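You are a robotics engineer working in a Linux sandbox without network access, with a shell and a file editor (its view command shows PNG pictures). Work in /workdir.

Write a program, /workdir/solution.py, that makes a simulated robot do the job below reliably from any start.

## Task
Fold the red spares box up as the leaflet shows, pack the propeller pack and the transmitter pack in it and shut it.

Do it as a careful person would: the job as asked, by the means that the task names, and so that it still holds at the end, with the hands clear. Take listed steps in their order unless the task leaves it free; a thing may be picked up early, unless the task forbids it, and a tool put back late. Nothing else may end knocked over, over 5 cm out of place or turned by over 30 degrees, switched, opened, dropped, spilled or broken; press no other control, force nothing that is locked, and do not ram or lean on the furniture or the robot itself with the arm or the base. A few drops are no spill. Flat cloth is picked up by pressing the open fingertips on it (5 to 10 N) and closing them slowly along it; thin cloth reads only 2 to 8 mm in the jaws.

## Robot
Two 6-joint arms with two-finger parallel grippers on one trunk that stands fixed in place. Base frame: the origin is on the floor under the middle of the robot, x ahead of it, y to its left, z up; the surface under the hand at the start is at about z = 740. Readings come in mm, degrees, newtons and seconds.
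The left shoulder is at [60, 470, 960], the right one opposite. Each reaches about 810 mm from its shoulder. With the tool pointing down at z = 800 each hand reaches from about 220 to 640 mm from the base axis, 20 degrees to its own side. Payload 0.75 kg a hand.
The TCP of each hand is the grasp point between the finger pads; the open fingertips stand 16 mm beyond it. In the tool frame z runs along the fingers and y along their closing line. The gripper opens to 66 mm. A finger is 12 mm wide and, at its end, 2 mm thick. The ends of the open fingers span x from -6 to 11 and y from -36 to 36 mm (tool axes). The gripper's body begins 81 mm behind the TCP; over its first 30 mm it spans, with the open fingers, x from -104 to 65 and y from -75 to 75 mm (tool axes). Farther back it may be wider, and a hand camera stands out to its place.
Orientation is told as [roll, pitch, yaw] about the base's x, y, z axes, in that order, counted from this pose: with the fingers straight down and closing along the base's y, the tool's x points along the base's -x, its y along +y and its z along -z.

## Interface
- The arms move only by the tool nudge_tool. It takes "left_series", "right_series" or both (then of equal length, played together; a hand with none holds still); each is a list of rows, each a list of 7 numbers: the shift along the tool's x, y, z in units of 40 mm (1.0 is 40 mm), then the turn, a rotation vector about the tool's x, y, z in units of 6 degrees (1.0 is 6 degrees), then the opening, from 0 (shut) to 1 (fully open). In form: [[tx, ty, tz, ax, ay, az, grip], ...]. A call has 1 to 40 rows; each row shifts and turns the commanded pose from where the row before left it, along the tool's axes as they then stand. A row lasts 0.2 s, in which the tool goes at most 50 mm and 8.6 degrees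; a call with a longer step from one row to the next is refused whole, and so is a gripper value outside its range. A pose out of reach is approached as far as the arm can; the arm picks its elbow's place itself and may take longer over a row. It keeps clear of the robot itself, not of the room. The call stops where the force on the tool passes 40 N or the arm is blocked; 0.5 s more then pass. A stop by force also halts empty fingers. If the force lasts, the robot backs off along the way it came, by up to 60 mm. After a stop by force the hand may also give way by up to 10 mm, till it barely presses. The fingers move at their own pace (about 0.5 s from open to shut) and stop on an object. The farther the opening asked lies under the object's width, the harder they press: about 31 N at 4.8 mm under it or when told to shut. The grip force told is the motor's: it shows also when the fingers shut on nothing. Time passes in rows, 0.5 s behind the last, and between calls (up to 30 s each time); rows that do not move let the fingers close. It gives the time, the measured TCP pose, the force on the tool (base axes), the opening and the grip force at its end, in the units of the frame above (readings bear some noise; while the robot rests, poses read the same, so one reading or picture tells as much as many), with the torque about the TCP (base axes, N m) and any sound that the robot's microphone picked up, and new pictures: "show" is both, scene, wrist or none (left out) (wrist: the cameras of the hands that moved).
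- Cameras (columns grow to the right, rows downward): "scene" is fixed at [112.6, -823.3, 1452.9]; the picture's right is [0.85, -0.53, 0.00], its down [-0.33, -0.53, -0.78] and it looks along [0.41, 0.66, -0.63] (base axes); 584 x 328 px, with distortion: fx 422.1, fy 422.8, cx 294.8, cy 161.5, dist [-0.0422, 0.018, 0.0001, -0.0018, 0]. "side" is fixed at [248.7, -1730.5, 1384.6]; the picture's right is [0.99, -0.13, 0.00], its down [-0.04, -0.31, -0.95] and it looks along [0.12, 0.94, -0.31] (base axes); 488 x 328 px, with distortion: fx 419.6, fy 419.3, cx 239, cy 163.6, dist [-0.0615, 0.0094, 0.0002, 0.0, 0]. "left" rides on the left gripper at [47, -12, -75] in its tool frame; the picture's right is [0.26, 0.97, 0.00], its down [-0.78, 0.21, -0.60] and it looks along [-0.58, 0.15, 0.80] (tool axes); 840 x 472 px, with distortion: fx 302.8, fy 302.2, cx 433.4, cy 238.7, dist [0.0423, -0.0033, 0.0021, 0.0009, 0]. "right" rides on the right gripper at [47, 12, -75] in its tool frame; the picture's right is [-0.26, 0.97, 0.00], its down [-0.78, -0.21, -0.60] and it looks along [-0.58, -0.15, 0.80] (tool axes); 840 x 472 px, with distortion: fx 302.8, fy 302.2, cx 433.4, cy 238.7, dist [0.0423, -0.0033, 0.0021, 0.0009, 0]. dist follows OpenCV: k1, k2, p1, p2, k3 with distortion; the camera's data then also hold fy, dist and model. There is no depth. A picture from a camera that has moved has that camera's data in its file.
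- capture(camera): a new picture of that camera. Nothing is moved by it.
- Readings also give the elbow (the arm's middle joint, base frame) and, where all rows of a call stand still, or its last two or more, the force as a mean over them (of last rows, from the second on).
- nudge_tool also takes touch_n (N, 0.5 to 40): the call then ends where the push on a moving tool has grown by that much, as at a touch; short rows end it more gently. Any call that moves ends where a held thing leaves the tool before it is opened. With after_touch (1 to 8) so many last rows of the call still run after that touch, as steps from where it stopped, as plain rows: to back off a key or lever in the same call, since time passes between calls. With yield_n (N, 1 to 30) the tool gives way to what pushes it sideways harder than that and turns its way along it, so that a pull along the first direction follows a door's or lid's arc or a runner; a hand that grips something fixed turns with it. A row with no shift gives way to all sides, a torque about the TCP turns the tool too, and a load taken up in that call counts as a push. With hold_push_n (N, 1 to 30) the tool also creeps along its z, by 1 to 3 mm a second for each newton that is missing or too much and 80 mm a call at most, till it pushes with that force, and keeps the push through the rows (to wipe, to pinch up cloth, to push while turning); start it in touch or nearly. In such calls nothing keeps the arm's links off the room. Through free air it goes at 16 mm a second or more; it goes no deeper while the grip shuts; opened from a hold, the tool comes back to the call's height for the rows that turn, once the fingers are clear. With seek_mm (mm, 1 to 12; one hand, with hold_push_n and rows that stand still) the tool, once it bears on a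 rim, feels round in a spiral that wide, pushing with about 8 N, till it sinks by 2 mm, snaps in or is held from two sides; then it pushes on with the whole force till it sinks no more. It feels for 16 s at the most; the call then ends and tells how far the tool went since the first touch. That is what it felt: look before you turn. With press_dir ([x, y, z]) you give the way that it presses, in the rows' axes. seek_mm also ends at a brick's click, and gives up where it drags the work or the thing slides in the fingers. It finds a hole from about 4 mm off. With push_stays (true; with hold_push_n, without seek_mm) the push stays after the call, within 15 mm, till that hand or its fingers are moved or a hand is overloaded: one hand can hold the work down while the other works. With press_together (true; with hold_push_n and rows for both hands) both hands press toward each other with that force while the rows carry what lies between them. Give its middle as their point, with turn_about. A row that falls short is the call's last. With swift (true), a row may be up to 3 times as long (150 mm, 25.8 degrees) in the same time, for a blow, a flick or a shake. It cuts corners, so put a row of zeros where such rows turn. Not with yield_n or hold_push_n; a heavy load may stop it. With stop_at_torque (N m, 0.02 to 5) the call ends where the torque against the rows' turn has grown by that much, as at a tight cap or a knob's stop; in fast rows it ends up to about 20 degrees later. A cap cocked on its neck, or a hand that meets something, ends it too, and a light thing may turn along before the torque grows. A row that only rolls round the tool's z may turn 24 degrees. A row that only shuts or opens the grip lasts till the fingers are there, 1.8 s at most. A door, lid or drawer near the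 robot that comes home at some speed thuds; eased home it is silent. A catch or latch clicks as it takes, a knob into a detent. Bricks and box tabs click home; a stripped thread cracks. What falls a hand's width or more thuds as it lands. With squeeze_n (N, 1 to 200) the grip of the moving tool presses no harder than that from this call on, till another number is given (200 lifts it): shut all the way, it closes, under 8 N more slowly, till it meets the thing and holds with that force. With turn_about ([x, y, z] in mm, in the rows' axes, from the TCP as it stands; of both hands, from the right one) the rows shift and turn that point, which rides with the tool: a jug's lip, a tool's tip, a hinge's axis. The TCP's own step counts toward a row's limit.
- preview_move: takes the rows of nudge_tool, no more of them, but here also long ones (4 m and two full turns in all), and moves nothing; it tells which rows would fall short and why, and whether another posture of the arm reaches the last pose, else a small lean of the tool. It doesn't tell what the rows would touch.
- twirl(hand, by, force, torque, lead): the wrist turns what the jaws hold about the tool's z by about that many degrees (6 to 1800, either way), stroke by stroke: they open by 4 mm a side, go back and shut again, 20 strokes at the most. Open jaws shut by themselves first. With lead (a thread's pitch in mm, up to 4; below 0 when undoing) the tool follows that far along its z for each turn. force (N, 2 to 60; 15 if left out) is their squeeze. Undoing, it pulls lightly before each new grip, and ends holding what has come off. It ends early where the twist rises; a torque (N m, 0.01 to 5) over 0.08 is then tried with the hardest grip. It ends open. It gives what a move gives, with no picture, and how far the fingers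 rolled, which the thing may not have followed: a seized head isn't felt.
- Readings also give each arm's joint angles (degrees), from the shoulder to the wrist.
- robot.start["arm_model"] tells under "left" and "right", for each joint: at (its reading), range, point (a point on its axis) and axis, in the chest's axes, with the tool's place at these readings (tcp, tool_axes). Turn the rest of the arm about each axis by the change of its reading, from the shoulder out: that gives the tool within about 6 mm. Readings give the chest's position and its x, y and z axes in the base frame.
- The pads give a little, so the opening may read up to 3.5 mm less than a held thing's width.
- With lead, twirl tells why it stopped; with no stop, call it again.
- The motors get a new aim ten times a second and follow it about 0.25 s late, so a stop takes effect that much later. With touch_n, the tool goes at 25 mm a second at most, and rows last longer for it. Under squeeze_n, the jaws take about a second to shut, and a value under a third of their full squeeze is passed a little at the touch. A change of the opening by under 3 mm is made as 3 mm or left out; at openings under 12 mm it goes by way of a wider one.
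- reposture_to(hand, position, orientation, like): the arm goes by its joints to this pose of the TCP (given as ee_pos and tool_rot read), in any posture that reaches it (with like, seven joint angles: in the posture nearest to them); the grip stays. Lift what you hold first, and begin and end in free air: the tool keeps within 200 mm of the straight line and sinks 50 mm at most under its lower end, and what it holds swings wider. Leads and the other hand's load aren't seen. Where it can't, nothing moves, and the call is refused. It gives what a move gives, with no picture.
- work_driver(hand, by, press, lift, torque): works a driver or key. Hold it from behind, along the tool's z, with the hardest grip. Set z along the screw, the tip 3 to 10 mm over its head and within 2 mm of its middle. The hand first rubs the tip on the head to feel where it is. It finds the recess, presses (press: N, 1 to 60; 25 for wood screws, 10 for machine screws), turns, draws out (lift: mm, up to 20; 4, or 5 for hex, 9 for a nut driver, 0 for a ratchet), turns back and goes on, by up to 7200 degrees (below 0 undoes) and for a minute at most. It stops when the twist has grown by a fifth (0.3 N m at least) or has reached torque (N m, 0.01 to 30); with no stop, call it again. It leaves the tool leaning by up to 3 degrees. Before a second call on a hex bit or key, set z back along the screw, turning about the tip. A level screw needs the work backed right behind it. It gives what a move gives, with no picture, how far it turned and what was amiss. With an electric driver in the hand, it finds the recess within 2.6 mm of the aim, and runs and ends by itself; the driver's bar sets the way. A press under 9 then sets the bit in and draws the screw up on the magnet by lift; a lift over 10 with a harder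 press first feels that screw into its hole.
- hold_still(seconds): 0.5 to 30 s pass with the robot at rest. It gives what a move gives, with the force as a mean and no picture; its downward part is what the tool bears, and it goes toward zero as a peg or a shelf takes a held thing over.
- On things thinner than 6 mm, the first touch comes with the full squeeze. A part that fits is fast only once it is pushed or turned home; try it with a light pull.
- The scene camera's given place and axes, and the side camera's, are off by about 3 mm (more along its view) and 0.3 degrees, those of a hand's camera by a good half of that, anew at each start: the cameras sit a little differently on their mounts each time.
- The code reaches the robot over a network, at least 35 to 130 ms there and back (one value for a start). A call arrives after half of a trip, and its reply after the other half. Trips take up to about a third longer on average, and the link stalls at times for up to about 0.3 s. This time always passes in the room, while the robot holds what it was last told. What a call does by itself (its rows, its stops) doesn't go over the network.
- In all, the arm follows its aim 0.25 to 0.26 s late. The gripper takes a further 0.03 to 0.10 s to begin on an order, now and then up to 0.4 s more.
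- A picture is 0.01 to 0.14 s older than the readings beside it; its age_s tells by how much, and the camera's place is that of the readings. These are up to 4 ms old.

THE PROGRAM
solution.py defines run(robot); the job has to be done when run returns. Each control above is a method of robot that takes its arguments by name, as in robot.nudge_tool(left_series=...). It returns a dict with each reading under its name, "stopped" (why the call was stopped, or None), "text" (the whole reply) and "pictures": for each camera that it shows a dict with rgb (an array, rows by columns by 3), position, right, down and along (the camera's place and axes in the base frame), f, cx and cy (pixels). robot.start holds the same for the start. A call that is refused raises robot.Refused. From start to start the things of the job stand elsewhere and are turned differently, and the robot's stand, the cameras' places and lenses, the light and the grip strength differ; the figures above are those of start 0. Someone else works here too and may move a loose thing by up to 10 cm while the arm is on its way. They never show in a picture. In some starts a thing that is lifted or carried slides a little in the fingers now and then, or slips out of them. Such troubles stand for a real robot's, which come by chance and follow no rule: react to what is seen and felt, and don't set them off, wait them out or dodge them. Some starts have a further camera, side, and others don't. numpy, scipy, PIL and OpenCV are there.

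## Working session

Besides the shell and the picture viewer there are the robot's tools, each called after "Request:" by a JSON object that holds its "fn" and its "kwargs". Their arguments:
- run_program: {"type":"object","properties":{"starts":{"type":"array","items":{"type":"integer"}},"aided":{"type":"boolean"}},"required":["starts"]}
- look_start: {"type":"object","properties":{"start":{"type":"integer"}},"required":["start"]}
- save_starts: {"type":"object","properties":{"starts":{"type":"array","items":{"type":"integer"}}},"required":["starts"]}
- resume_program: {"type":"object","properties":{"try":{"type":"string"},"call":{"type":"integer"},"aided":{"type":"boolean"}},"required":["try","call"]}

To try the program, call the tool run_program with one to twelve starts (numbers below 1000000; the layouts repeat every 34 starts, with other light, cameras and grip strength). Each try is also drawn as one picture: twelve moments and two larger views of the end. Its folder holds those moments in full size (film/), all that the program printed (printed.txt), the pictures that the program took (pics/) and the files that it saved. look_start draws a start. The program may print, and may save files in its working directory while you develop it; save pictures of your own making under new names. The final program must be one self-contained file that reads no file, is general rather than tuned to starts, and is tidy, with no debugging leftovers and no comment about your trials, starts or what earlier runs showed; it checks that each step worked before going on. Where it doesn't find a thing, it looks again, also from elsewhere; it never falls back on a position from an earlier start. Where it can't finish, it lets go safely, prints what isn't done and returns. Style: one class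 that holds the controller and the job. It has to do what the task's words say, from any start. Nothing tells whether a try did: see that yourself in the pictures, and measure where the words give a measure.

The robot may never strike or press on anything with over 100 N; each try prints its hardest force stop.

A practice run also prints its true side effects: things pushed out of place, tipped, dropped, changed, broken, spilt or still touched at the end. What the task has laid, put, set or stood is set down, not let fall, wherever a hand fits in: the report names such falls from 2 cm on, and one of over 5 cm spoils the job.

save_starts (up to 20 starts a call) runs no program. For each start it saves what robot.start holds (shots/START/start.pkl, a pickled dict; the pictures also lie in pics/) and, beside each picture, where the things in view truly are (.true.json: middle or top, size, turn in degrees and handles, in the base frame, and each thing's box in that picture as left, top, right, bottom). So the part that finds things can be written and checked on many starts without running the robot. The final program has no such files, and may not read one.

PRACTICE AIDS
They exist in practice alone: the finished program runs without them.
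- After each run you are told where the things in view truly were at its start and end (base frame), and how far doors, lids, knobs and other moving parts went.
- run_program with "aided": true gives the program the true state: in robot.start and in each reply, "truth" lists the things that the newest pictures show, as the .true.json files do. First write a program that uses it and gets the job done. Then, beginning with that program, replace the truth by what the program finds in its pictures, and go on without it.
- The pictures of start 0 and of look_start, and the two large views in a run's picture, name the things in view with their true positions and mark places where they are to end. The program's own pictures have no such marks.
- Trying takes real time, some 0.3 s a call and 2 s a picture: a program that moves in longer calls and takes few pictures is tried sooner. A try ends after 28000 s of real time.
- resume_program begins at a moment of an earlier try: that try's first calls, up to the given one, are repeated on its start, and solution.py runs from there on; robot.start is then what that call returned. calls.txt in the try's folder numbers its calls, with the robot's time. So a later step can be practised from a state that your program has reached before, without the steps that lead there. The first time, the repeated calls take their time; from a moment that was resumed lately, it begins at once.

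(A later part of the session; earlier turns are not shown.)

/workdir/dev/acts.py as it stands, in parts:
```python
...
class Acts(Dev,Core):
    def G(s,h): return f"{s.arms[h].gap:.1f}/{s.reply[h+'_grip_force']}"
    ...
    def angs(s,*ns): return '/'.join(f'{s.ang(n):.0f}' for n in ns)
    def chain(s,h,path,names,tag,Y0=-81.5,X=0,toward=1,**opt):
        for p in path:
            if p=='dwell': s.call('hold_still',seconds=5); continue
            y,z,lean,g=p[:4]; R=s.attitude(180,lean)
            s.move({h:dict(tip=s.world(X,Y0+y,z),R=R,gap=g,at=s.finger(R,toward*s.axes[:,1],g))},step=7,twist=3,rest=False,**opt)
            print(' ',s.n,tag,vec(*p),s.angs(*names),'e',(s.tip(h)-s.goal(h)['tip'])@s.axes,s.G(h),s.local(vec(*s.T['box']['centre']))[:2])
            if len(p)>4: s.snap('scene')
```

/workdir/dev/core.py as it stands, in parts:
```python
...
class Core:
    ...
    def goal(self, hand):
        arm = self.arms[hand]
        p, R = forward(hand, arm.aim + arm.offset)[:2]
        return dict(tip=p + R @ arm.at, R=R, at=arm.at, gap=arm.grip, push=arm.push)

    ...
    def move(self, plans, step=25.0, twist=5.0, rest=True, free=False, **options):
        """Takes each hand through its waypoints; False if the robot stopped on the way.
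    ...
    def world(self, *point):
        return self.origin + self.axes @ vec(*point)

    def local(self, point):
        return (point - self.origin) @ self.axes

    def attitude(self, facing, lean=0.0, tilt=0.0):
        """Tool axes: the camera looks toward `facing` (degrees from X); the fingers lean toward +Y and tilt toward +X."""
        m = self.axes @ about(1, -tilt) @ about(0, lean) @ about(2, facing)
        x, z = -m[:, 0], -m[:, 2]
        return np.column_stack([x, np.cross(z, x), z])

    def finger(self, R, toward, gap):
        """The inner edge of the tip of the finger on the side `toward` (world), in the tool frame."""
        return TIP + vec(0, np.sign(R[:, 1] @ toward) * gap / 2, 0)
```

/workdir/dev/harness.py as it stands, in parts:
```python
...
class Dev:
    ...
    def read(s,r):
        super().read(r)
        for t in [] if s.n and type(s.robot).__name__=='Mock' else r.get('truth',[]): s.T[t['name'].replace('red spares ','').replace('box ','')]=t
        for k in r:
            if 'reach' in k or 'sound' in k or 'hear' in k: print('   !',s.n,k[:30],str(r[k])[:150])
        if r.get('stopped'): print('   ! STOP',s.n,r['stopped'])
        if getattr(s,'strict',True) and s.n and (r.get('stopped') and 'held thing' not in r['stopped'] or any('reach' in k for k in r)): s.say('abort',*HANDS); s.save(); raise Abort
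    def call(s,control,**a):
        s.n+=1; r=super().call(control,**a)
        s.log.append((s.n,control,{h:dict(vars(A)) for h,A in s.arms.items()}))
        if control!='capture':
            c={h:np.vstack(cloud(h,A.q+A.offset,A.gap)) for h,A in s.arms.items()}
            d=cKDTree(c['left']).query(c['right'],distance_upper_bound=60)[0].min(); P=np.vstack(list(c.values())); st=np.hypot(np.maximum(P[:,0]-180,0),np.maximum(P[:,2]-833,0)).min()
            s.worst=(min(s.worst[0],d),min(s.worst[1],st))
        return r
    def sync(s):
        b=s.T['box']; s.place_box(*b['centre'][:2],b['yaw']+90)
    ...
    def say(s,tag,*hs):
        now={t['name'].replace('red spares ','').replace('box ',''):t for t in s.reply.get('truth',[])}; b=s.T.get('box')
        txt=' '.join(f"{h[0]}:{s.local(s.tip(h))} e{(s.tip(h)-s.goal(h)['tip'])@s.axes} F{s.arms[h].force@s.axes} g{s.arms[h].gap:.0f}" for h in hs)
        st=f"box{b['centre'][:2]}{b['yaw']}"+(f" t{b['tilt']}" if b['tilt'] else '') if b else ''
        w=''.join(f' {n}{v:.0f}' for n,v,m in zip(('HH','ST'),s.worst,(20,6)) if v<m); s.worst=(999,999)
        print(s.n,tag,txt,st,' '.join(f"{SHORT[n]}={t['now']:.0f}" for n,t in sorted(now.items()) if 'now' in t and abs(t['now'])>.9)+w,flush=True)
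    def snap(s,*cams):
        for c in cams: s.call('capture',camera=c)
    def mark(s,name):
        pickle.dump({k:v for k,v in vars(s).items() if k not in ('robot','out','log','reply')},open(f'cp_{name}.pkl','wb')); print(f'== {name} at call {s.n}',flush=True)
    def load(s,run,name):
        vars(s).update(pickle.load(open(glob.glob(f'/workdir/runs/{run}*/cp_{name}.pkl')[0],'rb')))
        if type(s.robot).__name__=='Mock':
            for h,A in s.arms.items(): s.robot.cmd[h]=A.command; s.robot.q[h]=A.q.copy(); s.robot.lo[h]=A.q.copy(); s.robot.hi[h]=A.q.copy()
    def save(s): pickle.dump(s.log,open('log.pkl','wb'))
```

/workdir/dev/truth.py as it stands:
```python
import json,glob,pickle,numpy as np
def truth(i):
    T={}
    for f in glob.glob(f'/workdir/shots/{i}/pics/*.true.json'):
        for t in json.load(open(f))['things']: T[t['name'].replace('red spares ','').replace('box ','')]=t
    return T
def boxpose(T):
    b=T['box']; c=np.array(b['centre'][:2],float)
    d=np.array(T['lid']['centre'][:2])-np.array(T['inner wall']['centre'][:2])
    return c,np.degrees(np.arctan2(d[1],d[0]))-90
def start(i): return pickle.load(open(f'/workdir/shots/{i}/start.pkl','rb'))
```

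```bash
cd /workdir && cat dev/acts.py && cat solution.py && cat dev/mock.py && cat o.sh m.py && ls runs/028_start17 && tail -30 runs/028_start17/calls.txt | cut -c1-250
```

```text
from harness import *
CREASES={'rs':((86.5,0),(1,0),51.2),'ls':((-86.5,0),(-1,0),51.2),'iw':((0,-139.4),(0,-1),48.1),
         'rw':((82,0),(1,0),43.5),'lw':((-82,0),(-1,0),43.5),'fl':((0,285.6),(0,1),43.9)}
class Acts(Dev,Core):
    def G(s,h): return f"{s.arms[h].gap:.1f}/{s.reply[h+'_grip_force']}"
    def cal(s):
        s.arms['right'].offset=vec(0.18,0.7,-1.05,-1.22,1.43,1.84); s.arms['left'].offset=vec(-1.3,-0.81,0.9,3.93,-0.41,2.3)
    def f(s,h): return 1 if h==s.front else -1
    def hold(s,h,X,Y,lean=35,force=19,gap=50,z=3):
        f=s.f(h); R=s.attitude(90*f,lean*f); low=TIP+vec(5,0,0)
        s.move({h:[dict(tip=s.world(X,Y,90),R=R,at=low,gap=gap),dict(tip=s.world(X,Y,z+9))]},free=True,squeeze_n=200)
        s.move({h:[dict(tip=s.world(X,Y,z-1)),dict(push=-force*UP)]},step=5)
    def away(s,h,Y=None):
        g=s.goal(h); t=g['tip'].copy(); t[2]=TABLE+100; f=s.f(h)
        s.move({h:[dict(push=0*UP),dict(tip=t)]+([] if Y is None else [dict(tip=s.world(0,Y,130),R=s.attitude(90*f,20*f),at=TIP)])})
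    def slide(s,h,x,y):
        s.sync(); s.hold(h,0,-20*s.f(h),lean=20,force=10,gap=66)
        for k in range(2):
            d=vec(x,y,TABLE)-s.origin
            if np.linalg.norm(d)<4: break
            s.move({h:[dict(push=-10*UP+4*unit(d)),dict(tip=s.goal(h)['tip']+d),dict(push=-10*UP)]},step=10); s.fake('box',(x,y,s.heading)); s.sync(); s.say('slid',h)
        s.away(h); s.sync()
    def frame(s,h,name,along,lean):
        (X,Y),(a,b),L=CREASES[name]; f=s.f(h)
        n=s.axes@vec(a,b,0); O=lambda r,z:s.world(X+a*r+abs(b)*along,Y+b*r+abs(a)*along,z)
        A=(lambda t:s.attitude(90*f,lean*f,t*a)) if a else (lambda t:s.attitude(180,t*b))
        return n,O,A,L
    def pinch(s,h,name,along,lean=0,t0=-1.7,P=20,S=10,top=28):
        n,O,A,L=s.frame(h,name,along,lean); low=vec(5 if lean>3 else 0,0,0)
        out=lambda g:s.finger(A(0),n,g)+low; inn=lambda g:s.finger(A(0),-n,g)+low
        s.move({h:[dict(tip=O(L+5,75),R=A(-5),at=out(66),gap=66),dict(tip=O(L+5,6))]},free=True,squeeze_n=200)
        s.move({h:[dict(tip=O(L+5,-2)),dict(push=-1*UP)]},step=4,rest=False)
        z=s.local(s.tip(h))[2]
        s.move({h:[dict(tip=O(L-2,z)),dict(R=A(t0),push=-P*UP)]},step=3); s.sync()
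        s.move({h:dict(gap=L+3,at=out(64),tip=O(L,z))},squeeze_n=S); o=f'{s.n} pinch {name} z{z:.1f} grip {s.G(h)} {s.ang(name)}'
        real=s.arms[h].gap; I=O(L-real,z+2.8)
        s.move({h:[dict(tip=I,at=inn(real),R=A(t0+1),gap=L+1),dict(R=A(top))]},twist=3,rest=False); o+=f' | {s.G(h)} {s.ang(name)}'
        s.regrip(h,inn(s.arms[h].gap)); I=s.goal(h)['tip']
        s.move({h:[dict(gap=66,at=inn(66),push=0*UP),dict(tip=I+12*UP+3*n),dict(tip=O(L+8,45),at=out(66),R=A(0))]},squeeze_n=200); s.sync()
        s.fake(name,15); s.tell(o,name)
    def regrip(s,h,at):
        s.arms[h].at=at; s.arms[h].grip=s.arms[h].gap
    def tell(s,o,*names):
        w=''.join(f' {n}{v:.0f}' for n,v,m in zip(('HH','ST'),s.worst,(20,6)) if v<m); s.worst=(999,999)
        print(o,'rest',*[s.ang(n) for n in names],s.T['box']['centre'][:2],s.T['box']['yaw'],w,flush=True)
    def sweep(s,h,name,along,top,lean=20,dwell=6,press=6):
        n,O,A,L=s.frame(h,name,along,lean); R=A(-6); H=O(0,1.4); th0=s.ang(name)
        def P(th,r,t=0): return H+r*(n*cos(th)+UP*sin(th))+t*(n*sin(th)-UP*cos(th))
        def W(th,load=1):
            g=np.interp(th,[40,90],[60,18]); e=P(th,np.interp(th,[th0,th0+15,70,100],[L-1,L-4,L-4,L-10]),1.4)-UP*np.interp(th,[th0,40,70,100],[min(L*sin(th0)-3,10),12,12,0])
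            return dict(tip=e,gap=g,at=s.finger(R,n,g),R=R,push=load*press*min(th/140,1)*unit(P(th+90,1)-H))
        w=W(th0,0); s.move({h:[dict(w,tip=w['tip']+8*n+25*UP),dict(tip=w['tip']+8*n)]},free=True)
        o=f'{s.n} sweep {name}'
        for a,b in ((th0,50),(50,100),(100,top)):
            s.move({h:[W(t) for t in np.linspace(a,b,int((b-a)/7)+2)]},step=8,rest=b==top); o+=f' {b}:{s.ang(name)}'
        s.say('  top',h)
        if dwell: s.call('hold_still',seconds=dwell)
        w=W(95,0); s.move({h:[W(t,0) for t in np.linspace(top,95,6)]+[dict(tip=w['tip']+10*n+30*UP)]},step=8); s.sync()
        s.fake(name,80); s.tell(o,name)
    def ear(s,h,sx,lean=0,dwell=6,top=142,flip=False,r=42,z=30):
        f=s.f(h); sy=-f; side='rs' if sx>0 else 'ls'; name=side[0]+('fe' if sy<0 else 'be'); sg=max(s.ang(side),60)
        X=86.5+45/np.tan(np.radians(sg))
        def W(ph,X=86.5):
            return dict(tip=s.world(sx*(X-r*sin(ph)),sy*(78.2+r*cos(ph)),z),at=TIP,R=s.attitude(90*f+sx*sy*ph+180*flip))
        w=W(0,X); s.move({h:[dict(w,tip=w['tip']+55*UP,gap=36),w]},free=True,squeeze_n=200); o=f'{s.n} ear {name}'
        s.move({h:[dict(gap=0),{},{},W(0)]}); o+=f' grip {s.G(h)}'
        for a,b in ((0,50),(50,100),(100,top)):
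            s.move({h:[W(t) for t in np.linspace(a,b,int((b-a)/7)+2)]},step=10,twist=7,rest=b==top); o+=f' {b}:{s.ang(name)}/{s.ang(side)} {s.G(h)}'
        s.say('  top',h)
        if dwell: s.call('hold_still',seconds=dwell)
        s.move({h:[W(t) for t in np.linspace(top,85,9)]+[dict(gap=24),{},dict(tip=W(85)['tip']+55*UP)]},twist=7); s.sync()
        s.fake(name,85); s.tell(o,name,side)
    def angs(s,*ns): return '/'.join(f'{s.ang(n):.0f}' for n in ns)
    def chain(s,h,path,names,tag,Y0=-81.5,X=0,toward=1,**opt):
        for p in path:
            if p=='dwell': s.call('hold_still',seconds=5); continue
            y,z,lean,g=p[:4]; R=s.attitude(180,lean)
            s.move({h:dict(tip=s.world(X,Y0+y,z),R=R,gap=g,at=s.finger(R,toward*s.axes[:,1],g))},step=7,twist=3,rest=False,**opt)
            print(' ',s.n,tag,vec(*p),s.angs(*names),'e',(s.tip(h)-s.goal(h)['tip'])@s.axes,s.G(h),s.local(vec(*s.T['box']['centre']))[:2])
            if len(p)>4: s.snap('scene')
import sys; sys.path.insert(0,'/workdir/dev')
from acts import *
@guarded
def run(robot):
    s=Acts(robot); s.load('025','ears'); F,B=s.front,s.back
    s.slide(B,365,0); s.away(B,150)
    for k in range(3):
        s.pinch(F,'iw',0,top=42); print(s.angs('fw','wt','iw'))
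        if s.ang('wt')+s.ang('iw')>13: break
    s.hold(B,0,38,lean=24,force=16,gap=8); s.sync(); s.mark('iw')
    N=('fw','wt','iw','rs','ls','rfe','lfe')
    R=s.attitude(180,45); s.move({F:[dict(tip=s.world(0,-200,40),R=R,gap=0,at=TIP),dict(tip=s.world(0,-198,4))]},free=True)
    s.chain(F,[(-r*cos(e),r*sin(e),45,0) for r,e in ((106,2),(100,10),(86,22),(75,35),(62,50),(45,62),(40,80),(40,95))]+['dwell'],N,'up'); s.snap('scene'); s.mark('fw')
    s.chain(F,[(-5,55,38,0),(-3,68,30,0),(10,76,25,20),(26,71,22,50),(36,63,20,55,1),(40,55,20,48),(38,42,18,44),(31,29,12,36,1),(22,21,6,25),(12,18,2,14),(5,18,0,0,1)],N,'roll')
    s.move({F:[dict(gap=25,at=TIP,tip=s.world(0,-78,18)),dict(tip=s.world(0,-78,90))]}); s.move({F:dict(tip=s.world(0,-180,130))}); s.away(B,150); s.sync(); s.snap('scene',F); s.say('end'); s.mark('rolled'); s.save()
import sys,os,runpy,pickle; sys.path.insert(0,'/workdir/dev')
from kin import *
from truth import truth,start
import json,glob
class Mock:
    class Refused(Exception): pass
    def __init__(s,i):
        s.start=start(i); s.start['truth']=[t for f in glob.glob(f'/workdir/shots/{i}/pics/*.true.json') for t in json.load(open(f))['things']]
        s.cmd={h:pose_of(s.start,h) for h in SG}; s.g={h:66 for h in SG}; s.q={h:q_of(s.start,h) for h in SG}; s.t=0; s.far=[]; s.lo={h:s.q[h].copy() for h in SG}; s.hi={h:s.q[h].copy() for h in SG}
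    def reply(s):
        r=dict(s.start); r['stopped']=None; r['t']=s.t
        for h in SG:
            p,R=fk(h,s.q[h]); q=s.q[h]; r[h+'_ee_pos']=list(p); r[h+'_tool_rot']=list(rpy_of(R)); r[h+'_joint angles']=[q[0],q[1],0,*q[2:]]; r[h+'_finger_gap']=s.g[h]
            r[h+'_contact_force']=[0,0,0]
        return r
    def nudge_tool(s,**a):
        for h in SG:
            rows=a.get(h+'_series') or []; assert len(rows)<=40
            for w in rows:
                w=np.array(w); assert np.linalg.norm(w[:3])*40<=50 and np.linalg.norm(w[3:6])*6<=8.6 and 0<=w[6]<=1,w
                p,R=s.cmd[h]; s.cmd[h]=(p+R@w[:3]*40,R@rv(w[3:6]*6)); s.g[h]=w[6]*66
                q=ik(h,*s.cmd[h],s.q[h])
                if q is None: s.far.append((s.t,h,s.cmd[h][0].round()))
                else: s.q[h]=q; s.lo[h]=np.minimum(s.lo[h],q); s.hi[h]=np.maximum(s.hi[h],q)
        s.t+=1; return s.reply()
    def capture(s,camera): return s.reply()
    def preview_move(s,**a): return {"text":""}
    def hold_still(s,seconds): return s.reply()
    def reposture_to(s,hand,position,orientation,like=None):
        s.cmd[hand]=(np.array(position),rot_of(orientation)); s.q[hand]=ik(hand,*s.cmd[hand],None if like is None else np.array(like[:2]+like[3:])); return s.reply()
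if __name__=='__main__':
    os.makedirs('/tmp/mock',exist_ok=True); os.chdir('/tmp/mock'); m=Mock(int(sys.argv[1]))
    runpy.run_path(sys.argv[2] if len(sys.argv)>2 else '/workdir/solution.py')['run'](m)
    if m.far: print('OUT OF REACH',len(m.far),m.far[0],m.far[-1],file=sys.stderr)
    for h in SG: print('ok',h,np.round(m.lo[h]),np.round(m.hi[h]),file=sys.stderr)
#!/bin/bash
cat $(ls -d /workdir/runs/* | tail -1)/o.txt | cut -c1-${1:-200}
#!/usr/bin/env python3
"""m.py out cols scale files[:x0,y0,x1,y1]..."""
import sys,cv2,numpy as np
out,cols,sc=sys.argv[1],int(sys.argv[2]),float(sys.argv[3]); ims=[]
for f in sys.argv[4:]:
    crop=None
    if ':' in f: f,c=f.split(':'); crop=list(map(int,c.split(',')))
    im=cv2.imread(f)
    if crop: im=im[crop[1]:crop[3],crop[0]:crop[2]]
    im=cv2.resize(im,None,fx=sc,fy=sc,interpolation=cv2.INTER_CUBIC if sc>1 else cv2.INTER_AREA)
    cv2.putText(im,f.split('/')[-1][:-4],(4,14),0,.45,(0,255,255),1); ims.append(im)
H=max(i.shape[0] for i in ims); W=max(i.shape[1] for i in ims); rows=-(-len(ims)//cols)
M=np.zeros((rows*H,cols*W,3),np.uint8)
for k,i in enumerate(ims): M[k//cols*H:k//cols*H+i.shape[0],k%cols*W:k%cols*W+i.shape[1]]=i
cv2.imwrite('/workdir/view/'+out+'.png',M)
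calls.txt
cp_iw.pkl
film
film.png
log.pkl
o.txt
pics
printed.txt
solution.py
85 258.1 s nudge_tool
86 260.5 s nudge_tool
87 262.9 s nudge_tool
88 265.7 s nudge_tool
89 272.3 s hold_still
90 278.1 s nudge_tool
91 283.7 s nudge_tool
92 287.1 s nudge_tool
93 287.1 s capture
94 290.3 s nudge_tool
95 292.5 s nudge_tool
96 295.1 s nudge_tool
97 297.7 s nudge_tool
98 300.4 s nudge_tool
99 306.0 s nudge_tool
100 307.4 s nudge_tool
101 310.2 s nudge_tool
102 311.6 s nudge_tool
103 316.0 s nudge_tool
104 320.2 s nudge_tool
105 323.2 s nudge_tool
106 325.8 s nudge_tool
107 329.2 s nudge_tool
108 330.2 s nudge_tool
109 331.3 s nudge_tool
110 332.7 s nudge_tool
111 334.1 s nudge_tool
112 335.5 s nudge_tool
113 336.7 s nudge_tool
114 338.0 s nudge_tool
```

```bash
cd /workdir && ./o.sh 220; ls runs/028_start17/film runs/028_start17/pics; cat runs/028_start17/printed.txt | tail -20
```

```text
96 slid r:[ 1.5 22.   1.6] e[ 4.4 -0.2 -0.4] F[-0.6 -2.9  7. ] g64 box[362.0, 2.0]-177.0 lbe=83 lfe=83 ls=80 rbe=83 rfe=83 rs=70
102 pinch iw z1.2 grip 61.0/8.8 -0.0 | 54.8/7.5 28.7 rest 8.1 [363.0, -1.0] -177.0 
-0/5/8
== iw at call 106
  108 up [-105.9    3.7   45.     0. ] 0/5/8/70/80/83/83 e [ 0.6 -0.3 -1.7] 0.0/22.6 [0. 0.]
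  109 up [-98.5  17.4  45.    0. ] 1/9/12/70/80/83/83 e [ 1.  -3.1 -4.4] 0.0/22.5 [0. 0.]
  110 up [-79.7  32.2  45.    0. ] -0/22/29/70/80/83/83 e [-2.6 -4.6 -2. ] 0.0/22.2 [-0.9  2. ]
  111 up [-61.4  43.   45.    0. ] 14/25/28/70/80/83/83 e [-1.3 -4.3 -3.3] 0.0/22.8 [-0.9  2. ]
  112 up [-39.9  47.5  45.    0. ] 41/15/16/70/80/83/83 e [-2.1 -5.6 -2.6] 0.0/22.3 [-0.8  3. ]
  113 up [-21.1  39.7  45.    0. ] 66/12/13/70/80/83/84 e [-4.7  0.6 13.7] 0.0/22.4 [-1.7  5.1]
   ! STOP 114 stopped in row 3 (left hand): the force on the tool passed its limit at 40 N (the readings are from after the stop); the commanded pose is now the measured one
114 abort l:[ -3.9 -93.   44.2] e[-3.9 -4.5  4.8] F[-0.7 -0.2 -2.3] g0 r:[-0.2 42.4  1.7] e[-0.2  4.4 -0.3] F[0.9 2.4 4.9] g8 box[365.0, -6.0]-178.0 fw=74 iw=12 lbe=83 lfe=86 ls=79 rbe=83 rfe=84 rs=70 wt=10
runs/028_start17/film:
00_287s.png
01_287s.png
02_287s.png
03_287s.png
04_287s.png
05_306s.png
06_306s.png
07_323s.png
08_323s.png
09_323s.png
10_338s.png
11_338s.png

runs/028_start17/pics:
130_scene.json
130_scene.png
```

View /workdir/runs/028_start17/film.png

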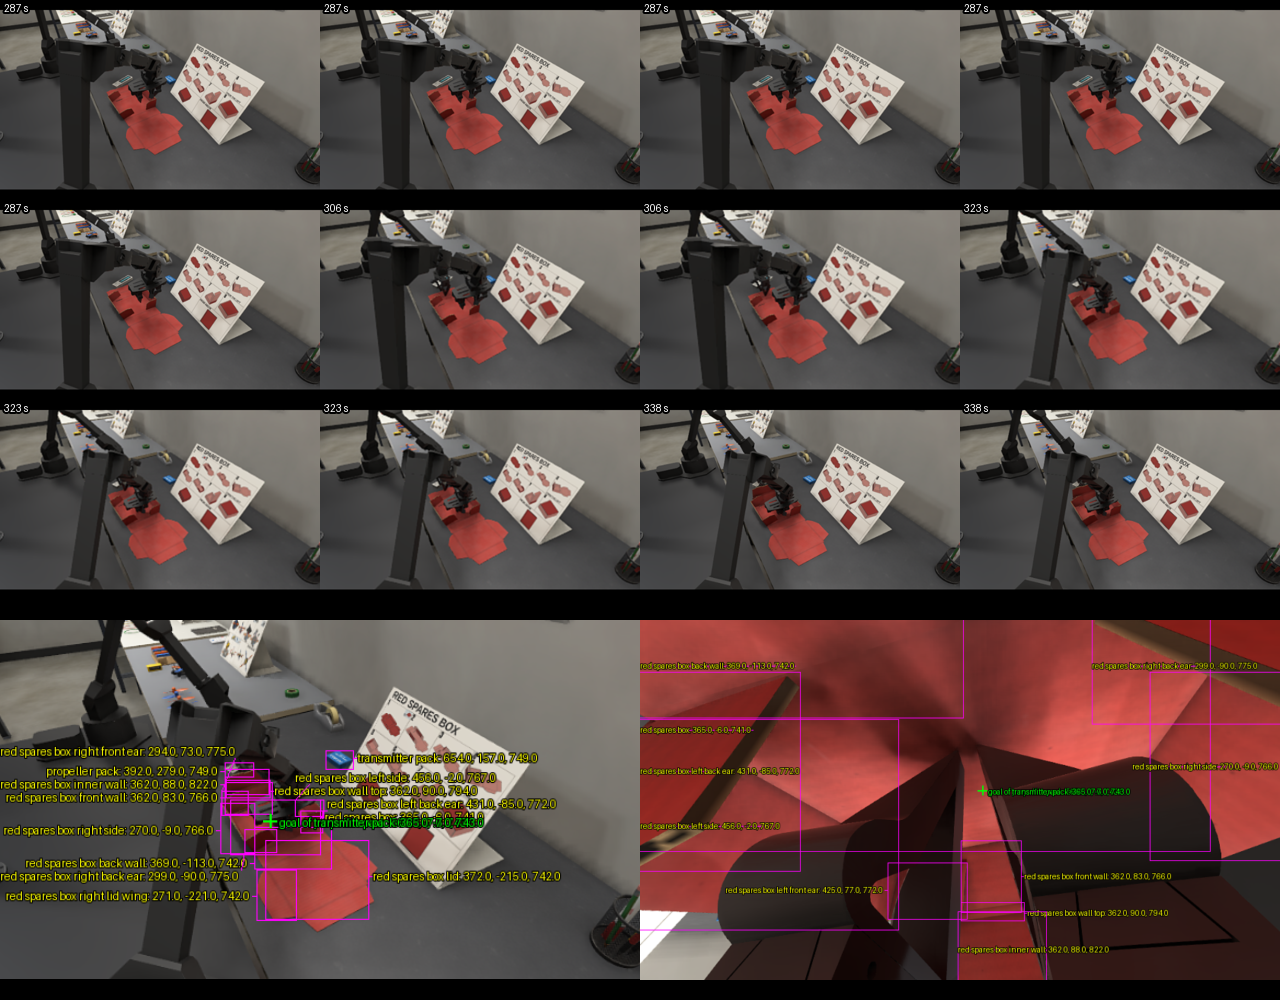

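```bash
cd /workdir && python3 -c "
import sys,pickle; sys.path.insert(0,'dev')
from harness import *
L=pickle.load(open('runs/028_start17/log.pkl','rb'))
for n,c,A in L[-9:]:
    a=A['left']; print(n,'q',a['q'],'aim',a['aim'],'F',a['force'],'cmd',a['command'][0],'read',a['read'][0])
"; python3 - <<'E'
import json,pickle
s=pickle.load(open('/workdir/shots/17/start.pkl','rb'))
print(s.keys()); print(json.dumps(s['arm_model']['left'])[:1500])
E
```

```text
105 q [ 47.2  29.6 100.5  -4.   50.1  46.5] aim [ 47.3  29.6 100.1  -3.9  50.5  46.7] F [ 1.4 -1.  -1.3] cmd [363.2 157.  809.8] read [359.2 162.2 798.5]
106 q [ 47.2  29.5 100.5  -4.   50.1  46.5] aim [ 47.3  29.6 100.1  -3.9  50.5  46.7] F [ 1.4 -1.7 -1.3] cmd [363.2 157.  809.8] read [359.2 162.2 798.7]
107 q [ 24.1  33.3 127.4  91.   40.4 -64.4] aim [ 24.   33.4 127.3  91.2  40.2 -64.6] F [-2.8  0.2  0.9] cmd [347.5 199.9 758.5] read [341.3 202.1 751.5]
108 q [ 25.7  34.2 126.2  92.2  39.8 -63.8] aim [ 25.8  33.8 126.2  92.1  39.5 -63.7] F [-5.7  3.8  5.5] cmd [348.3 189.3 752.7] read [343.1 192.3 749. ]
109 q [ 26.6  32.  126.   89.8  38.9 -59.7] aim [ 26.9  31.4 126.   90.   38.9 -59.6] F [-1.9  3.7 -3.9] cmd [353.9 179.5 779. ] read [343.3 187.8 759.9]
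110 q [ 29.   29.7 124.3  87.5  37.6 -53.6] aim [ 29.8  29.4 124.3  87.9  37.5 -53.7] F [-2.  9. -2.] cmd [354.5 160.8 794.6] read [347.9 171.  776.8]
111 q [ 31.9  28.7 122.5  86.3  36.2 -49.1] aim [ 32.5  28.4 122.3  86.2  36.2 -48.7] F [-1.5  6.2 -5.2] cmd [355.1 142.4 806.2] read [347.6 152.4 786.1]
112 q [ 34.6  29.  119.7  84.7  34.8 -44.5] aim [ 35.4  28.9 119.4  85.4  34.8 -44.6] F [-5.2  8.6  3.5] cmd [351.5 123.6 796.6] read [349.5 132.3 791.1]
113 q [ 37.1  29.8 116.6  86.3  34.3 -43.3] aim [ 37.7  31.4 116.6  86.9  33.5 -44. ] F [-11.4  14.7  20.9] cmd [352.4 104.1 789.4] read [352.8 107.6 799. ]
dict_keys(['stopped', 'text', 't', 'left_ee_pos', 'left_tool_rot', 'left_contact_force', 'left_torque', 'left_finger_gap', 'left_grip_force', 'left_joint angles', 'left_elbow', 'right_ee_pos', 'right_tool_rot', 'right_contact_force', 'right_torque', 'right_finger_gap', 'right_grip_force', 'right_joint angles', 'right_elbow', 'chest position', 'chest axes', 'pictures', 'arm_model'])
{"at": [31.92, 8.81, 0.0, 86.51, 0.06, 85.41, 31.78], "range": [[-175.0, 175.0], [-104.0, 70.0], [0.0, 0.0], [2.0, 178.0], [-175.0, 175.0], [-105.0, 126.0], [-175.0, 175.0]], "point": [[60.0, 470.0, -48.0], [60.0, 470.0, 0.0], [60.0, 470.0, 0.0], [148.9, 414.6, 287.3], [318.0, 309.3, 268.8], [402.5, 256.7, 259.5], [401.3, 257.3, 154.8]], "axis": [[0.0, 0.0, -1.0], [0.5287, 0.8488, 0.0], [0.0, 0.0, 0.0], [0.5287, 0.8488, 0.0], [-0.8452, 0.5264, 0.0927], [0.5286, 0.8489, -0.0011], [0.0115, -0.0058, 0.9999]], "slides": [false, false, false, false, false, false, false], "tcp": [400.3, 257.8, 59.8], "tool_axes": [[-0.9999, 0.0014, 0.0107], [0.0015, 1.0, 0.0058], [-0.0107, 0.0058, -0.9999]]}
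```

```bash
cd /workdir && cat > solution.py <<'E'
import sys; sys.path.insert(0,'/workdir/dev')
from acts import *
@guarded
def run(robot):
    s=Acts(robot); s.load('028','iw'); F,B=s.front,s.back
    N=('fw','wt','iw','rs','ls','rfe','lfe')
    R=s.attitude(180,45); s.move({F:[dict(tip=s.world(0,-200,40),R=R,gap=0,at=TIP),dict(tip=s.world(0,-198,4))]},free=True)
    s.chain(F,[(-106,4,45,0),(-98,17,45,0),(-80,32,45,0),(-61,45,45,0),(-42,59,45,0),(-22,72,42,0),(-3,79,36,0,1),(12,78,30,10),(25,71,24,40),(33,60,20,52,1)],N,'up'); s.say('x',B); s.mark('fw')
    s.move({B:[dict(push=0*UP),dict(tip=s.world(0,50,70)),dict(tip=s.world(0,170,120))]}); s.say('x')
    s.chain(F,[(35,50,12,42),(31,37,6,34,1),(22,27,2,24),(12,22,0,14),(5,20,0,0,1)],N,'roll')
    s.move({F:[dict(gap=25,at=TIP,tip=s.world(0,-78,20)),dict(tip=s.world(0,-78,90))]}); s.move({F:dict(tip=s.world(0,-150,130))}); s.sync(); s.snap('scene',F,B); s.say('end'); s.mark('rolled'); s.save()
E
python3 dev/mock.py 17 2>&1 | tail -4; grep 'HH[0-9]*\|ST[0-9]*' /tmp/mock/o.txt
```

```text
ok left [ 24.  20.  78.  -4.  30. -65.] [ 54.  43. 129.  93.  66.  54.]
ok right [ 34.  13.  90.  27.  33. -79.] [ 48.  42. 110.  32.  45. -65.]
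119 x r:[ 0.9 37.8  1.7] e[ 0.9 -0.2 -0.3] F[0. 0. 0.] g66 box[363.0, -1.0]-177.0  HH20
```

Request:
{"fn": "resume_program", "kwargs": {"try": "runs/028_start17", "call": 106, "aided": true}}

```text
start 17: the program ran to its end; ended at 356 s after 26 calls; force stops 0; side effects: none; picture: runs/029_start17/film.png
truly, at the start (base frame, mm): red spares box middle [361.0, -15.0, 741.0], turned 180.0 degrees; propeller pack middle [392.0, 272.0, 749.0], turned -150.0 degrees; red spares box inside top [361.0, -17.0, 743.0], turned 180.0 degrees; transmitter pack middle [654.0, 157.0, 749.0], turned 97.0 degrees; red spares box right side middle [249.0, -15.0, 741.0], turned to 0.0 degrees (shut 90.0, open 0.0); red spares box right back ear middle [249.0, -122.0, 741.0], turned to 0.0 degrees (shut 90.0, open 0.0); red spares box back wall middle [361.0, -122.0, 741.0], turned to -0.0 degrees (shut 90.0, open 0.0); red spares box right front ear middle [249.0, 93.0, 741.0], turned to -0.0 degrees (shut 90.0, open 0.0); red spares box front wall middle [361.0, 92.0, 741.0], turned to -0.0 degrees (shut 90.0, open 0.0); red spares box right lid wing middle [259.0, -227.0, 741.0], turned to 0.0 degrees (shut 90.0, open 0.0); red spares box lid middle [361.0, -224.0, 741.0], turned to 0.0 degrees (shut 90.0, open 0.0); red spares box wall top middle [361.0, 121.0, 741.0], turned to -0.0 degrees (shut 90.0, open 0.0); red spares box left side middle [473.0, -15.0, 741.0], turned to 0.0 degrees (shut 90.0, open 0.0); red spares box left back ear middle [473.0, -122.0, 741.0], turned to 0.0 degrees (shut 90.0, open 0.0); red spares box inner wall middle [361.0, 150.0, 741.0], turned to -0.0 degrees (shut 90.0, open 0.0); red spares box left front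 ear middle [473.0, 92.0, 741.0], turned to -0.0 degrees (shut 90.0, open 0.0)
truly, at the end (base frame, mm): red spares box middle [364.0, -30.0, 741.0], turned -177.0 degrees; propeller pack middle [392.0, 279.0, 749.0], turned -156.0 degrees; red spares box inside top [364.0, -32.0, 743.0], turned -177.0 degrees; transmitter pack middle [654.0, 157.0, 749.0], turned 97.0 degrees; red spares box inner wall middle [358.0, 79.0, 814.0], turned to 19.2 degrees (shut 90.0, open 0.0); red spares box wall top middle [358.0, 82.0, 786.0], turned to 24.5 degrees (shut 90.0, open 0.0); red spares box left back ear middle [431.0, -108.0, 771.0], turned to 83.1 degrees (shut 90.0, open 0.0); red spares box right back ear middle [300.0, -115.0, 775.0], turned to 82.9 degrees (shut 90.0, open 0.0); red spares box back wall middle [370.0, -137.0, 741.0], turned to 0.0 degrees (shut 90.0, open 0.0); red spares box front wall middle [359.0, 66.0, 762.0], turned to 54.0 degrees (shut 90.0, open 0.0); red spares box lid middle [375.0, -239.0, 741.0], turned to 0.0 degrees (shut 90.0, open 0.0); red spares box left front ear middle [422.0, 55.0, 772.0], turned to 83.3 degrees (shut 90.0, open 0.0); red spares box right front ear middle [292.0, 48.0, 775.0], turned to 83.7 degrees (shut 90.0, open 0.0); red spares box left lid wing middle [477.0, -237.0, 742.0], turned to 0.1 degrees (shut 90.0, open 0.0); red spares box right lid wing middle [274.0, -248.0, 742.0], turned to 0.1 degrees (shut 90.0, open 0.0); red spares box left side middle [455.0, -25.0, 767.0], turned to 80.1 degrees (shut 90.0, open 0.0)
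truly, parts that move: red spares box right side turns from 90 (shut) to 0 (open) degrees: 0 at the start, 0 to 79.9 on the way, 70.4 at the end; red spares box right back ear turns from 90 (shut) to 0 (open) degrees: 0 at the start, 0 to 83.2 on the way, 82.9 at the end; red spares box back wall turns from 90 (shut) to 0 (open) degrees: -0 at the start, -0 to 0.1 on the way, 0 at the end; red spares box right front ear turns from 90 (shut) to 0 (open) degrees: -0 at the start, -0 to 121 on the way, 83.7 at the end; red spares box front wall turns from 90 (shut) to 0 (open) degrees: -0 at the start, -0.2 to 95.2 on the way, 54 at the end; red spares box right lid wing turns from 90 (shut) to 0 (open) degrees: 0 at the start, 0 to 0.1 on the way, 0.1 at the end; red spares box lid turns from 90 (shut) to 0 (open) degrees: 0 at the start, -0.1 to 0 on the way, 0 at the end; red spares box wall top turns from 90 (shut) to 0 (open) degrees: -0 at the start, -0 to 50.5 on the way, 24.5 at the end
```

```bash
cd /workdir && ./o.sh 220
```

```text
  108 up [-106.    4.   45.    0.] 0/5/8/70/80/83/83 e [ 0.2 -0.5 -0.9] 0.0/22.5 [0. 0.]
  109 up [-98.  17.  45.   0.] 1/10/13/70/80/83/83 e [ 1.  -2.8 -4. ] 0.0/22.8 [0.1 1. ]
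  110 up [-80.  32.  45.   0.] -0/22/29/70/80/83/83 e [-1.2 -4.5 -2.7] 0.0/22.8 [0.1 2. ]
  111 up [-61.  45.  45.   0.] 15/25/28/70/80/83/83 e [-0.3 -5.  -3.9] 0.0/23.3 [0.1 2. ]
  112 up [-42.  59.  45.   0.] 39/21/22/70/80/83/83 e [-1.6 -5.2 -3.1] 0.0/23.2 [0.1 2. ]
  113 up [-22.  72.  42.   0.] 60/17/18/70/80/83/83 e [-0.  -4.9 -3.3] 0.0/23.1 [0.1 2. ]
  114 up [-3. 79. 36.  0.  1.] 76/16/18/70/79/84/86 e [-0.3 -3.4 -1.2] 0.0/22.7 [0.1 2. ]
  116 up [12. 78. 30. 10.] 88/16/18/70/79/92/89 e [-1.7 -2.2  0.7] 9.8/0.1 [0.1 2. ]
  117 up [25. 71. 24. 40.] 93/23/26/70/79/104/106 e [-2.3  1.5  5. ] 40.8/1.5 [0.1 2. ]
  118 up [33. 60. 20. 52.  1.] 95/36/31/74/78/113/117 e [-2.2  1.8  7.9] 52.2/1.5 [0.1 2. ]
119 x r:[ 1.  40.1  1.5] e[ 1.   2.1 -0.5] F[-3.3 -3.9 11.7] g8 box[363.0, -3.0]-177.0 fw=95 iw=31 lbe=83 lfe=117 ls=78 rbe=83 rfe=113 rs=74 wt=36
== fw at call 119
120 x  box[363.0, -3.0]-177.0 fw=95 iw=31 lbe=83 lfe=113 ls=76 rbe=83 rfe=115 rs=75 wt=37
  121 roll [35. 50. 12. 42.] 95/40/35/76/77/117/115 e [-2.8  3.3 14.1] 41.5/0.0 [-0.8  3. ]
  122 roll [31. 37.  6. 34.  1.] 95/39/38/77/78/118/116 e [-3.4  9.6 25.8] 32.8/0.0 [-0.7  5. ]
  124 roll [22. 27.  2. 24.] 95/40/40/78/79/119/116 e [-3.7 16.4 34.9] 26.5/6.8 [-0.7  5. ]
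  125 roll [12. 22.  0. 14.] 94/44/36/79/79/119/118 e [-4.1 21.1 39.3] 16.8/7.5 [-1.7  5.1]
  126 roll [ 5. 20.  0.  0.  1.] 94/50/31/80/80/121/120 e [-5.1 20.9 39.8] 0.0/25.6 [-1.7  6.1]
132 end  box[364.0, -30.0]-177.0 fw=54 iw=19 lbe=83 lfe=83 ls=80 rbe=83 rfe=84 wt=24
== rolled at call 132
```

```bash
cd /workdir && python3 - <<'E'
import re
t=open('dev/acts.py').read()
t=t[:t.index('    def chain')]+'''    def chain(s,h,path,names,tag,Y0=-81.5,X=0,toward=1,**opt):
        for p in path:
            if p=='dwell': s.call('hold_still',seconds=5); continue
            if p=='snap': s.snap('scene'); continue
            y,z,lean,g,fy,fz=(*p,0,0)[:6]; R=s.attitude(180,lean)
            s.move({h:dict(tip=s.world(X,Y0+y,z),R=R,gap=g,at=s.finger(R,toward*s.axes[:,1],g),push=s.axes@vec(0,fy,fz))},step=7,twist=3,rest=False,**opt)
            print(' ',s.n,tag,p[:4],s.angs(*names),'e',(s.tip(h)-s.goal(h)['tip'])@s.axes,s.G(h),s.local(vec(*s.T['box']['centre']))[:2])
'''
open('dev/acts.py','w').write(t)
E
cat > solution.py <<'E'
import sys; sys.path.insert(0,'/workdir/dev')
from acts import *
@guarded
def run(robot):
    s=Acts(robot); s.load('028','iw'); F,B=s.front,s.back
    N=('fw','wt','iw','rs','ls','rfe','lfe')
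    R=s.attitude(180,45); s.move({F:[dict(tip=s.world(0,-200,40),R=R,gap=0,at=TIP),dict(tip=s.world(0,-198,4))]},free=True)
    s.chain(F,[(-106,4,45,0),(-98,17,45,0),(-80,34,45,0,1,1),(-61,50,45,0,1,1),(-42,68,45,0,1,1),(-22,82,42,0,1,0),(-2,88,36,0,2,0),(13,82,30,0,2,-1),(22,72,24,0,2,-3),(27,60,20,20,1,-4)],N,'up'); s.say('x',B); s.mark('fw')
    s.move({B:[dict(push=0*UP),dict(tip=s.world(0,50,70)),dict(tip=s.world(0,170,120))]}); s.say('x')
    s.chain(F,[(29,47,10,42,0,-5),'snap',(29,36,4,36,-1,-5),(24,27,0,28,-1,-4),'snap',(16,21,0,18,0,-2),(5,20,0,0),(5,20,0,0),'snap'],N,'roll')
    s.move({F:[dict(gap=25,at=TIP,tip=s.world(0,-78,20)),{},{},dict(tip=s.world(0,-78,90))]}); s.move({F:dict(tip=s.world(0,-150,130))}); s.sync(); s.snap('scene',F,B); s.say('end'); s.mark('rolled'); s.save()
E
python3 dev/mock.py 17 2>&1 | tail -4; grep 'HH[0-9]*\|ST[0-9]*' /tmp/mock/o.txt
```

```text
ok left [ 24.  20.  78.  -4.  30. -65.] [ 54.  43. 129.  93.  66.  54.]
ok right [ 34.  13.  90.  27.  33. -79.] [ 48.  42. 110.  32.  45. -65.]
117 x r:[ 0.9 37.8  1.7] e[ 0.9 -0.2 -0.3] F[0. 0. 0.] g66 box[363.0, -1.0]-177.0  HH12
```

Request:
{"fn": "resume_program", "kwargs": {"try": "runs/028_start17", "call": 106, "aided": true}}

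```text
start 17: the program ran to its end; ended at 350 s after 18 calls; force stops 1, the hardest at 40 N; side effects: kit box inner is still touched; picture: runs/030_start17/film.png
truly, at the start (base frame, mm): red spares box middle [361.0, -15.0, 741.0], turned 180.0 degrees; propeller pack middle [392.0, 272.0, 749.0], turned -150.0 degrees; red spares box inside top [361.0, -17.0, 743.0], turned 180.0 degrees; transmitter pack middle [654.0, 157.0, 749.0], turned 97.0 degrees; red spares box right side middle [249.0, -15.0, 741.0], turned to 0.0 degrees (shut 90.0, open 0.0); red spares box right back ear middle [249.0, -122.0, 741.0], turned to 0.0 degrees (shut 90.0, open 0.0); red spares box back wall middle [361.0, -122.0, 741.0], turned to -0.0 degrees (shut 90.0, open 0.0); red spares box right front ear middle [249.0, 93.0, 741.0], turned to -0.0 degrees (shut 90.0, open 0.0); red spares box front wall middle [361.0, 92.0, 741.0], turned to -0.0 degrees (shut 90.0, open 0.0); red spares box right lid wing middle [259.0, -227.0, 741.0], turned to 0.0 degrees (shut 90.0, open 0.0); red spares box lid middle [361.0, -224.0, 741.0], turned to 0.0 degrees (shut 90.0, open 0.0); red spares box wall top middle [361.0, 121.0, 741.0], turned to -0.0 degrees (shut 90.0, open 0.0); red spares box left side middle [473.0, -15.0, 741.0], turned to 0.0 degrees (shut 90.0, open 0.0); red spares box left back ear middle [473.0, -122.0, 741.0], turned to 0.0 degrees (shut 90.0, open 0.0); red spares box inner wall middle [361.0, 150.0, 741.0], turned to -0.0 degrees (shut 90.0, open 0.0); red spares box left front ear middle [473.0, 92.0, 741.0], turned to -0.0 degrees (shut 90.0, open 0.0)
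truly, at the end (base frame, mm): red spares box middle [364.0, -7.0, 741.0], turned -178.0 degrees; propeller pack middle [392.0, 279.0, 749.0], turned -156.0 degrees; red spares box inside top [364.0, -9.0, 743.0], turned -178.0 degrees; transmitter pack middle [654.0, 157.0, 749.0], turned 97.0 degrees; red spares box inner wall middle [362.0, 42.0, 799.0], turned to 45.2 degrees (shut 90.0, open 0.0); red spares box wall top middle [361.0, 69.0, 795.0], turned to 38.6 degrees (shut 90.0, open 0.0); red spares box front wall middle [361.0, 73.0, 767.0], turned to 93.3 degrees (shut 90.0, open 0.0); red spares box left front ear middle [425.0, 63.0, 771.0], turned to 110.5 degrees (shut 90.0, open 0.0); red spares box right front ear middle [296.0, 55.0, 772.0], turned to 115.6 degrees (shut 90.0, open 0.0); red spares box left side middle [455.0, -3.0, 767.0], turned to 80.1 degrees (shut 90.0, open 0.0); red spares box right side middle [273.0, -11.0, 767.0], turned to 79.1 degrees (shut 90.0, open 0.0); red spares box lid middle [373.0, -216.0, 742.0], turned to -0.0 degrees (shut 90.0, open 0.0); red spares box left back ear middle [431.0, -86.0, 771.0], turned to 83.2 degrees (shut 90.0, open 0.0); red spares box back wall middle [369.0, -115.0, 742.0], turned to 0.0 degrees (shut 90.0, open 0.0); red spares box right back ear middle [304.0, -92.0, 772.0], turned to 83.0 degrees (shut 90.0, open 0.0); red spares box left lid wing middle [475.0, -215.0, 742.0], turned to 0.1 degrees (shut 90.0, open 0.0)
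truly, parts that move: red spares box right side turns from 90 (shut) to 0 (open) degrees: 0 at the start, 0 to 79.1 on the way, 79.1 at the end; red spares box right back ear turns from 90 (shut) to 0 (open) degrees: 0 at the start, 0 to 83.1 on the way, 83 at the end; red spares box back wall turns from 90 (shut) to 0 (open) degrees: -0 at the start, -0 to 0.1 on the way, 0 at the end; red spares box right front ear turns from 90 (shut) to 0 (open) degrees: -0 at the start, -0 to 116.2 on the way, 115.6 at the end; red spares box front wall turns from 90 (shut) to 0 (open) degrees: -0 at the start, -0 to 93.9 on the way, 93.3 at the end; red spares box right lid wing turns from 90 (shut) to 0 (open) degrees: 0 at the start, 0 to 0.1 on the way, 0.1 at the end; red spares box lid turns from 90 (shut) to 0 (open) degrees: 0 at the start, -0.1 to 0 on the way, -0 at the end; red spares box wall top turns from 90 (shut) to 0 (open) degrees: -0 at the start, -0 to 38.6 on the way, 38.6 at the end
```

```bash
cd /workdir && ./o.sh 220
```

```text
  108 up (-106, 4, 45, 0) 0/5/8/70/80/83/83 e [ 0.7 -1.  -1. ] 0.0/22.5 [0. 0.]
  109 up (-98, 17, 45, 0) 0/10/13/70/80/83/83 e [ 1.1 -3.4 -4.1] 0.0/22.8 [0.1 1. ]
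  110 up (-80, 34, 45, 0) 1/23/29/70/80/83/83 e [-1.4 -2.8 -1.1] 0.0/22.8 [-0.9  2. ]
  111 up (-61, 50, 45, 0) 18/25/29/70/80/83/83 e [-0.6 -2.8 -2.2] 0.0/23.3 [-0.9  2. ]
  112 up (-42, 68, 45, 0) 42/20/22/70/80/83/83 e [-1.  -2.8 -1.6] 0.0/22.6 [0.1 2. ]
  113 up (-22, 82, 42, 0) 59/18/20/70/80/83/83 e [-0.1 -3.5 -2.4] 0.0/22.4 [0.1 2. ]
  114 up (-2, 88, 36, 0) 73/18/20/70/79/83/85 e [-0.8 -1.7  0.1] 0.0/22.6 [0.1 2. ]
  115 up (13, 82, 30, 0) 85/18/21/70/79/88/88 e [-2.2 -0.5  2. ] 0.0/22.7 [0.1 2. ]
  116 up (22, 72, 24, 0) 92/23/25/70/79/101/97 e [-2.4  0.7  3.2] 0.0/22.1 [0.1 2. ]
  117 up (27, 60, 20, 20) 94/33/32/73/78/110/107 e [-2.3  4.6  9.2] 21.0/2.1 [0.1 2. ]
117 x r:[ 0.8 40.3  1.6] e[ 0.8  2.3 -0.4] F[-4.1 -4.6 11.9] g8 box[363.0, -3.0]-177.0 fw=94 iw=32 lbe=83 lfe=107 ls=78 rbe=83 rfe=110 rs=73 wt=33 HH18
== fw at call 117
118 x  box[363.0, -3.0]-177.0 fw=94 iw=30 lbe=83 lfe=108 ls=77 rbe=83 rfe=111 rs=73 wt=35
  119 roll (29, 47, 10, 42) 94/36/40/76/78/114/109 e [-2.4  9.1 17.6] 43.0/3.4 [-0.7  5. ]
  121 roll (29, 36, 4, 36) 94/36/45/77/79/116/109 e [-2.7  9.7 26.5] 36.2/0.8 [-0.7  5. ]
  122 roll (24, 27, 0, 28) 94/33/52/79/80/116/109 e [-2.7 14.6 33.7] 28.5/1.2 [-0.7  5. ]
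   ! STOP 124 stopped in row 2 (left hand): the force on the tool passed its limit at 40 N (the readings are from after the stop); the commanded pose is now the measured one
124 abort l:[ -4.1 -48.2  61. ] e[-4.1 17.3 40. ] F[-3.   4.9  6.1] g19 r:[ -1.6 170.5 121.5] e[-1.6  0.5  1.5] F[-3.1 -0.7  0.9] g8 box[364.0, -7.0]-178.0 fw=93 iw=45 lbe=83 lfe=111 ls=80 rbe=83 rfe=116 rs=79 wt=39
```

```bash
cd /workdir && cat > solution.py <<'E'
import sys; sys.path.insert(0,'/workdir/dev')
from acts import *
@guarded
def run(robot):
    s=Acts(robot); s.load('028','iw'); F,B=s.front,s.back
    N=('fw','wt','iw','rs','ls','rfe','lfe')
    R=s.attitude(180,45); s.move({F:[dict(tip=s.world(0,-200,40),R=R,gap=0,at=TIP),dict(tip=s.world(0,-198,4))]},free=True)
    s.chain(F,[(-106,4,45,0),(-98,17,45,0),(-80,34,45,0,1,1),(-61,50,45,0,1,1),(-42,70,45,0,1,1),(-22,86,42,0,1,0),(0,94,36,0,1,0),(18,88,30,0,1,-1),(29,77,26,0,1,-2),(33,69,24,0,0,-3)],N,'up'); s.say('x',B); s.mark('fw')
    s.move({B:[dict(push=0*UP),dict(tip=s.world(0,50,70)),dict(tip=s.world(0,170,120))]}); s.say('x')
    s.chain(F,[(27,63,20,0,-2,-4),(22,60,16,0,-3,-5),(20,54,12,0,-3,-5),(20,46,8,0,-3,-5),'snap',(20,38,4,34,-3,-5),(18,30,0,30,-2,-4),'snap',(14,25,0,18,0,-2),(5,24,0,0),(5,24,0,0),'snap'],N,'roll')
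    s.move({F:[dict(gap=25,at=TIP,tip=s.world(0,-78,24)),{},{},dict(tip=s.world(0,-78,90))]}); s.move({F:dict(tip=s.world(0,-150,130))}); s.sync(); s.snap('scene',F,B); s.say('end'); s.mark('rolled'); s.save()
E
python3 dev/mock.py 17 2>&1 | tail -4; grep 'HH[0-9]*\|ST[0-9]*' /tmp/mock/o.txt
```

```text
ok left [ 24.  20.  78.  -4.  30. -65.] [ 54.  42. 129.  93.  66.  54.]
ok right [ 34.  13.  90.  27.  33. -79.] [ 48.  42. 110.  32.  45. -65.]
117 x r:[ 0.9 37.8  1.7] e[ 0.9 -0.2 -0.3] F[0. 0. 0.] g66 box[363.0, -1.0]-177.0  HH12
```

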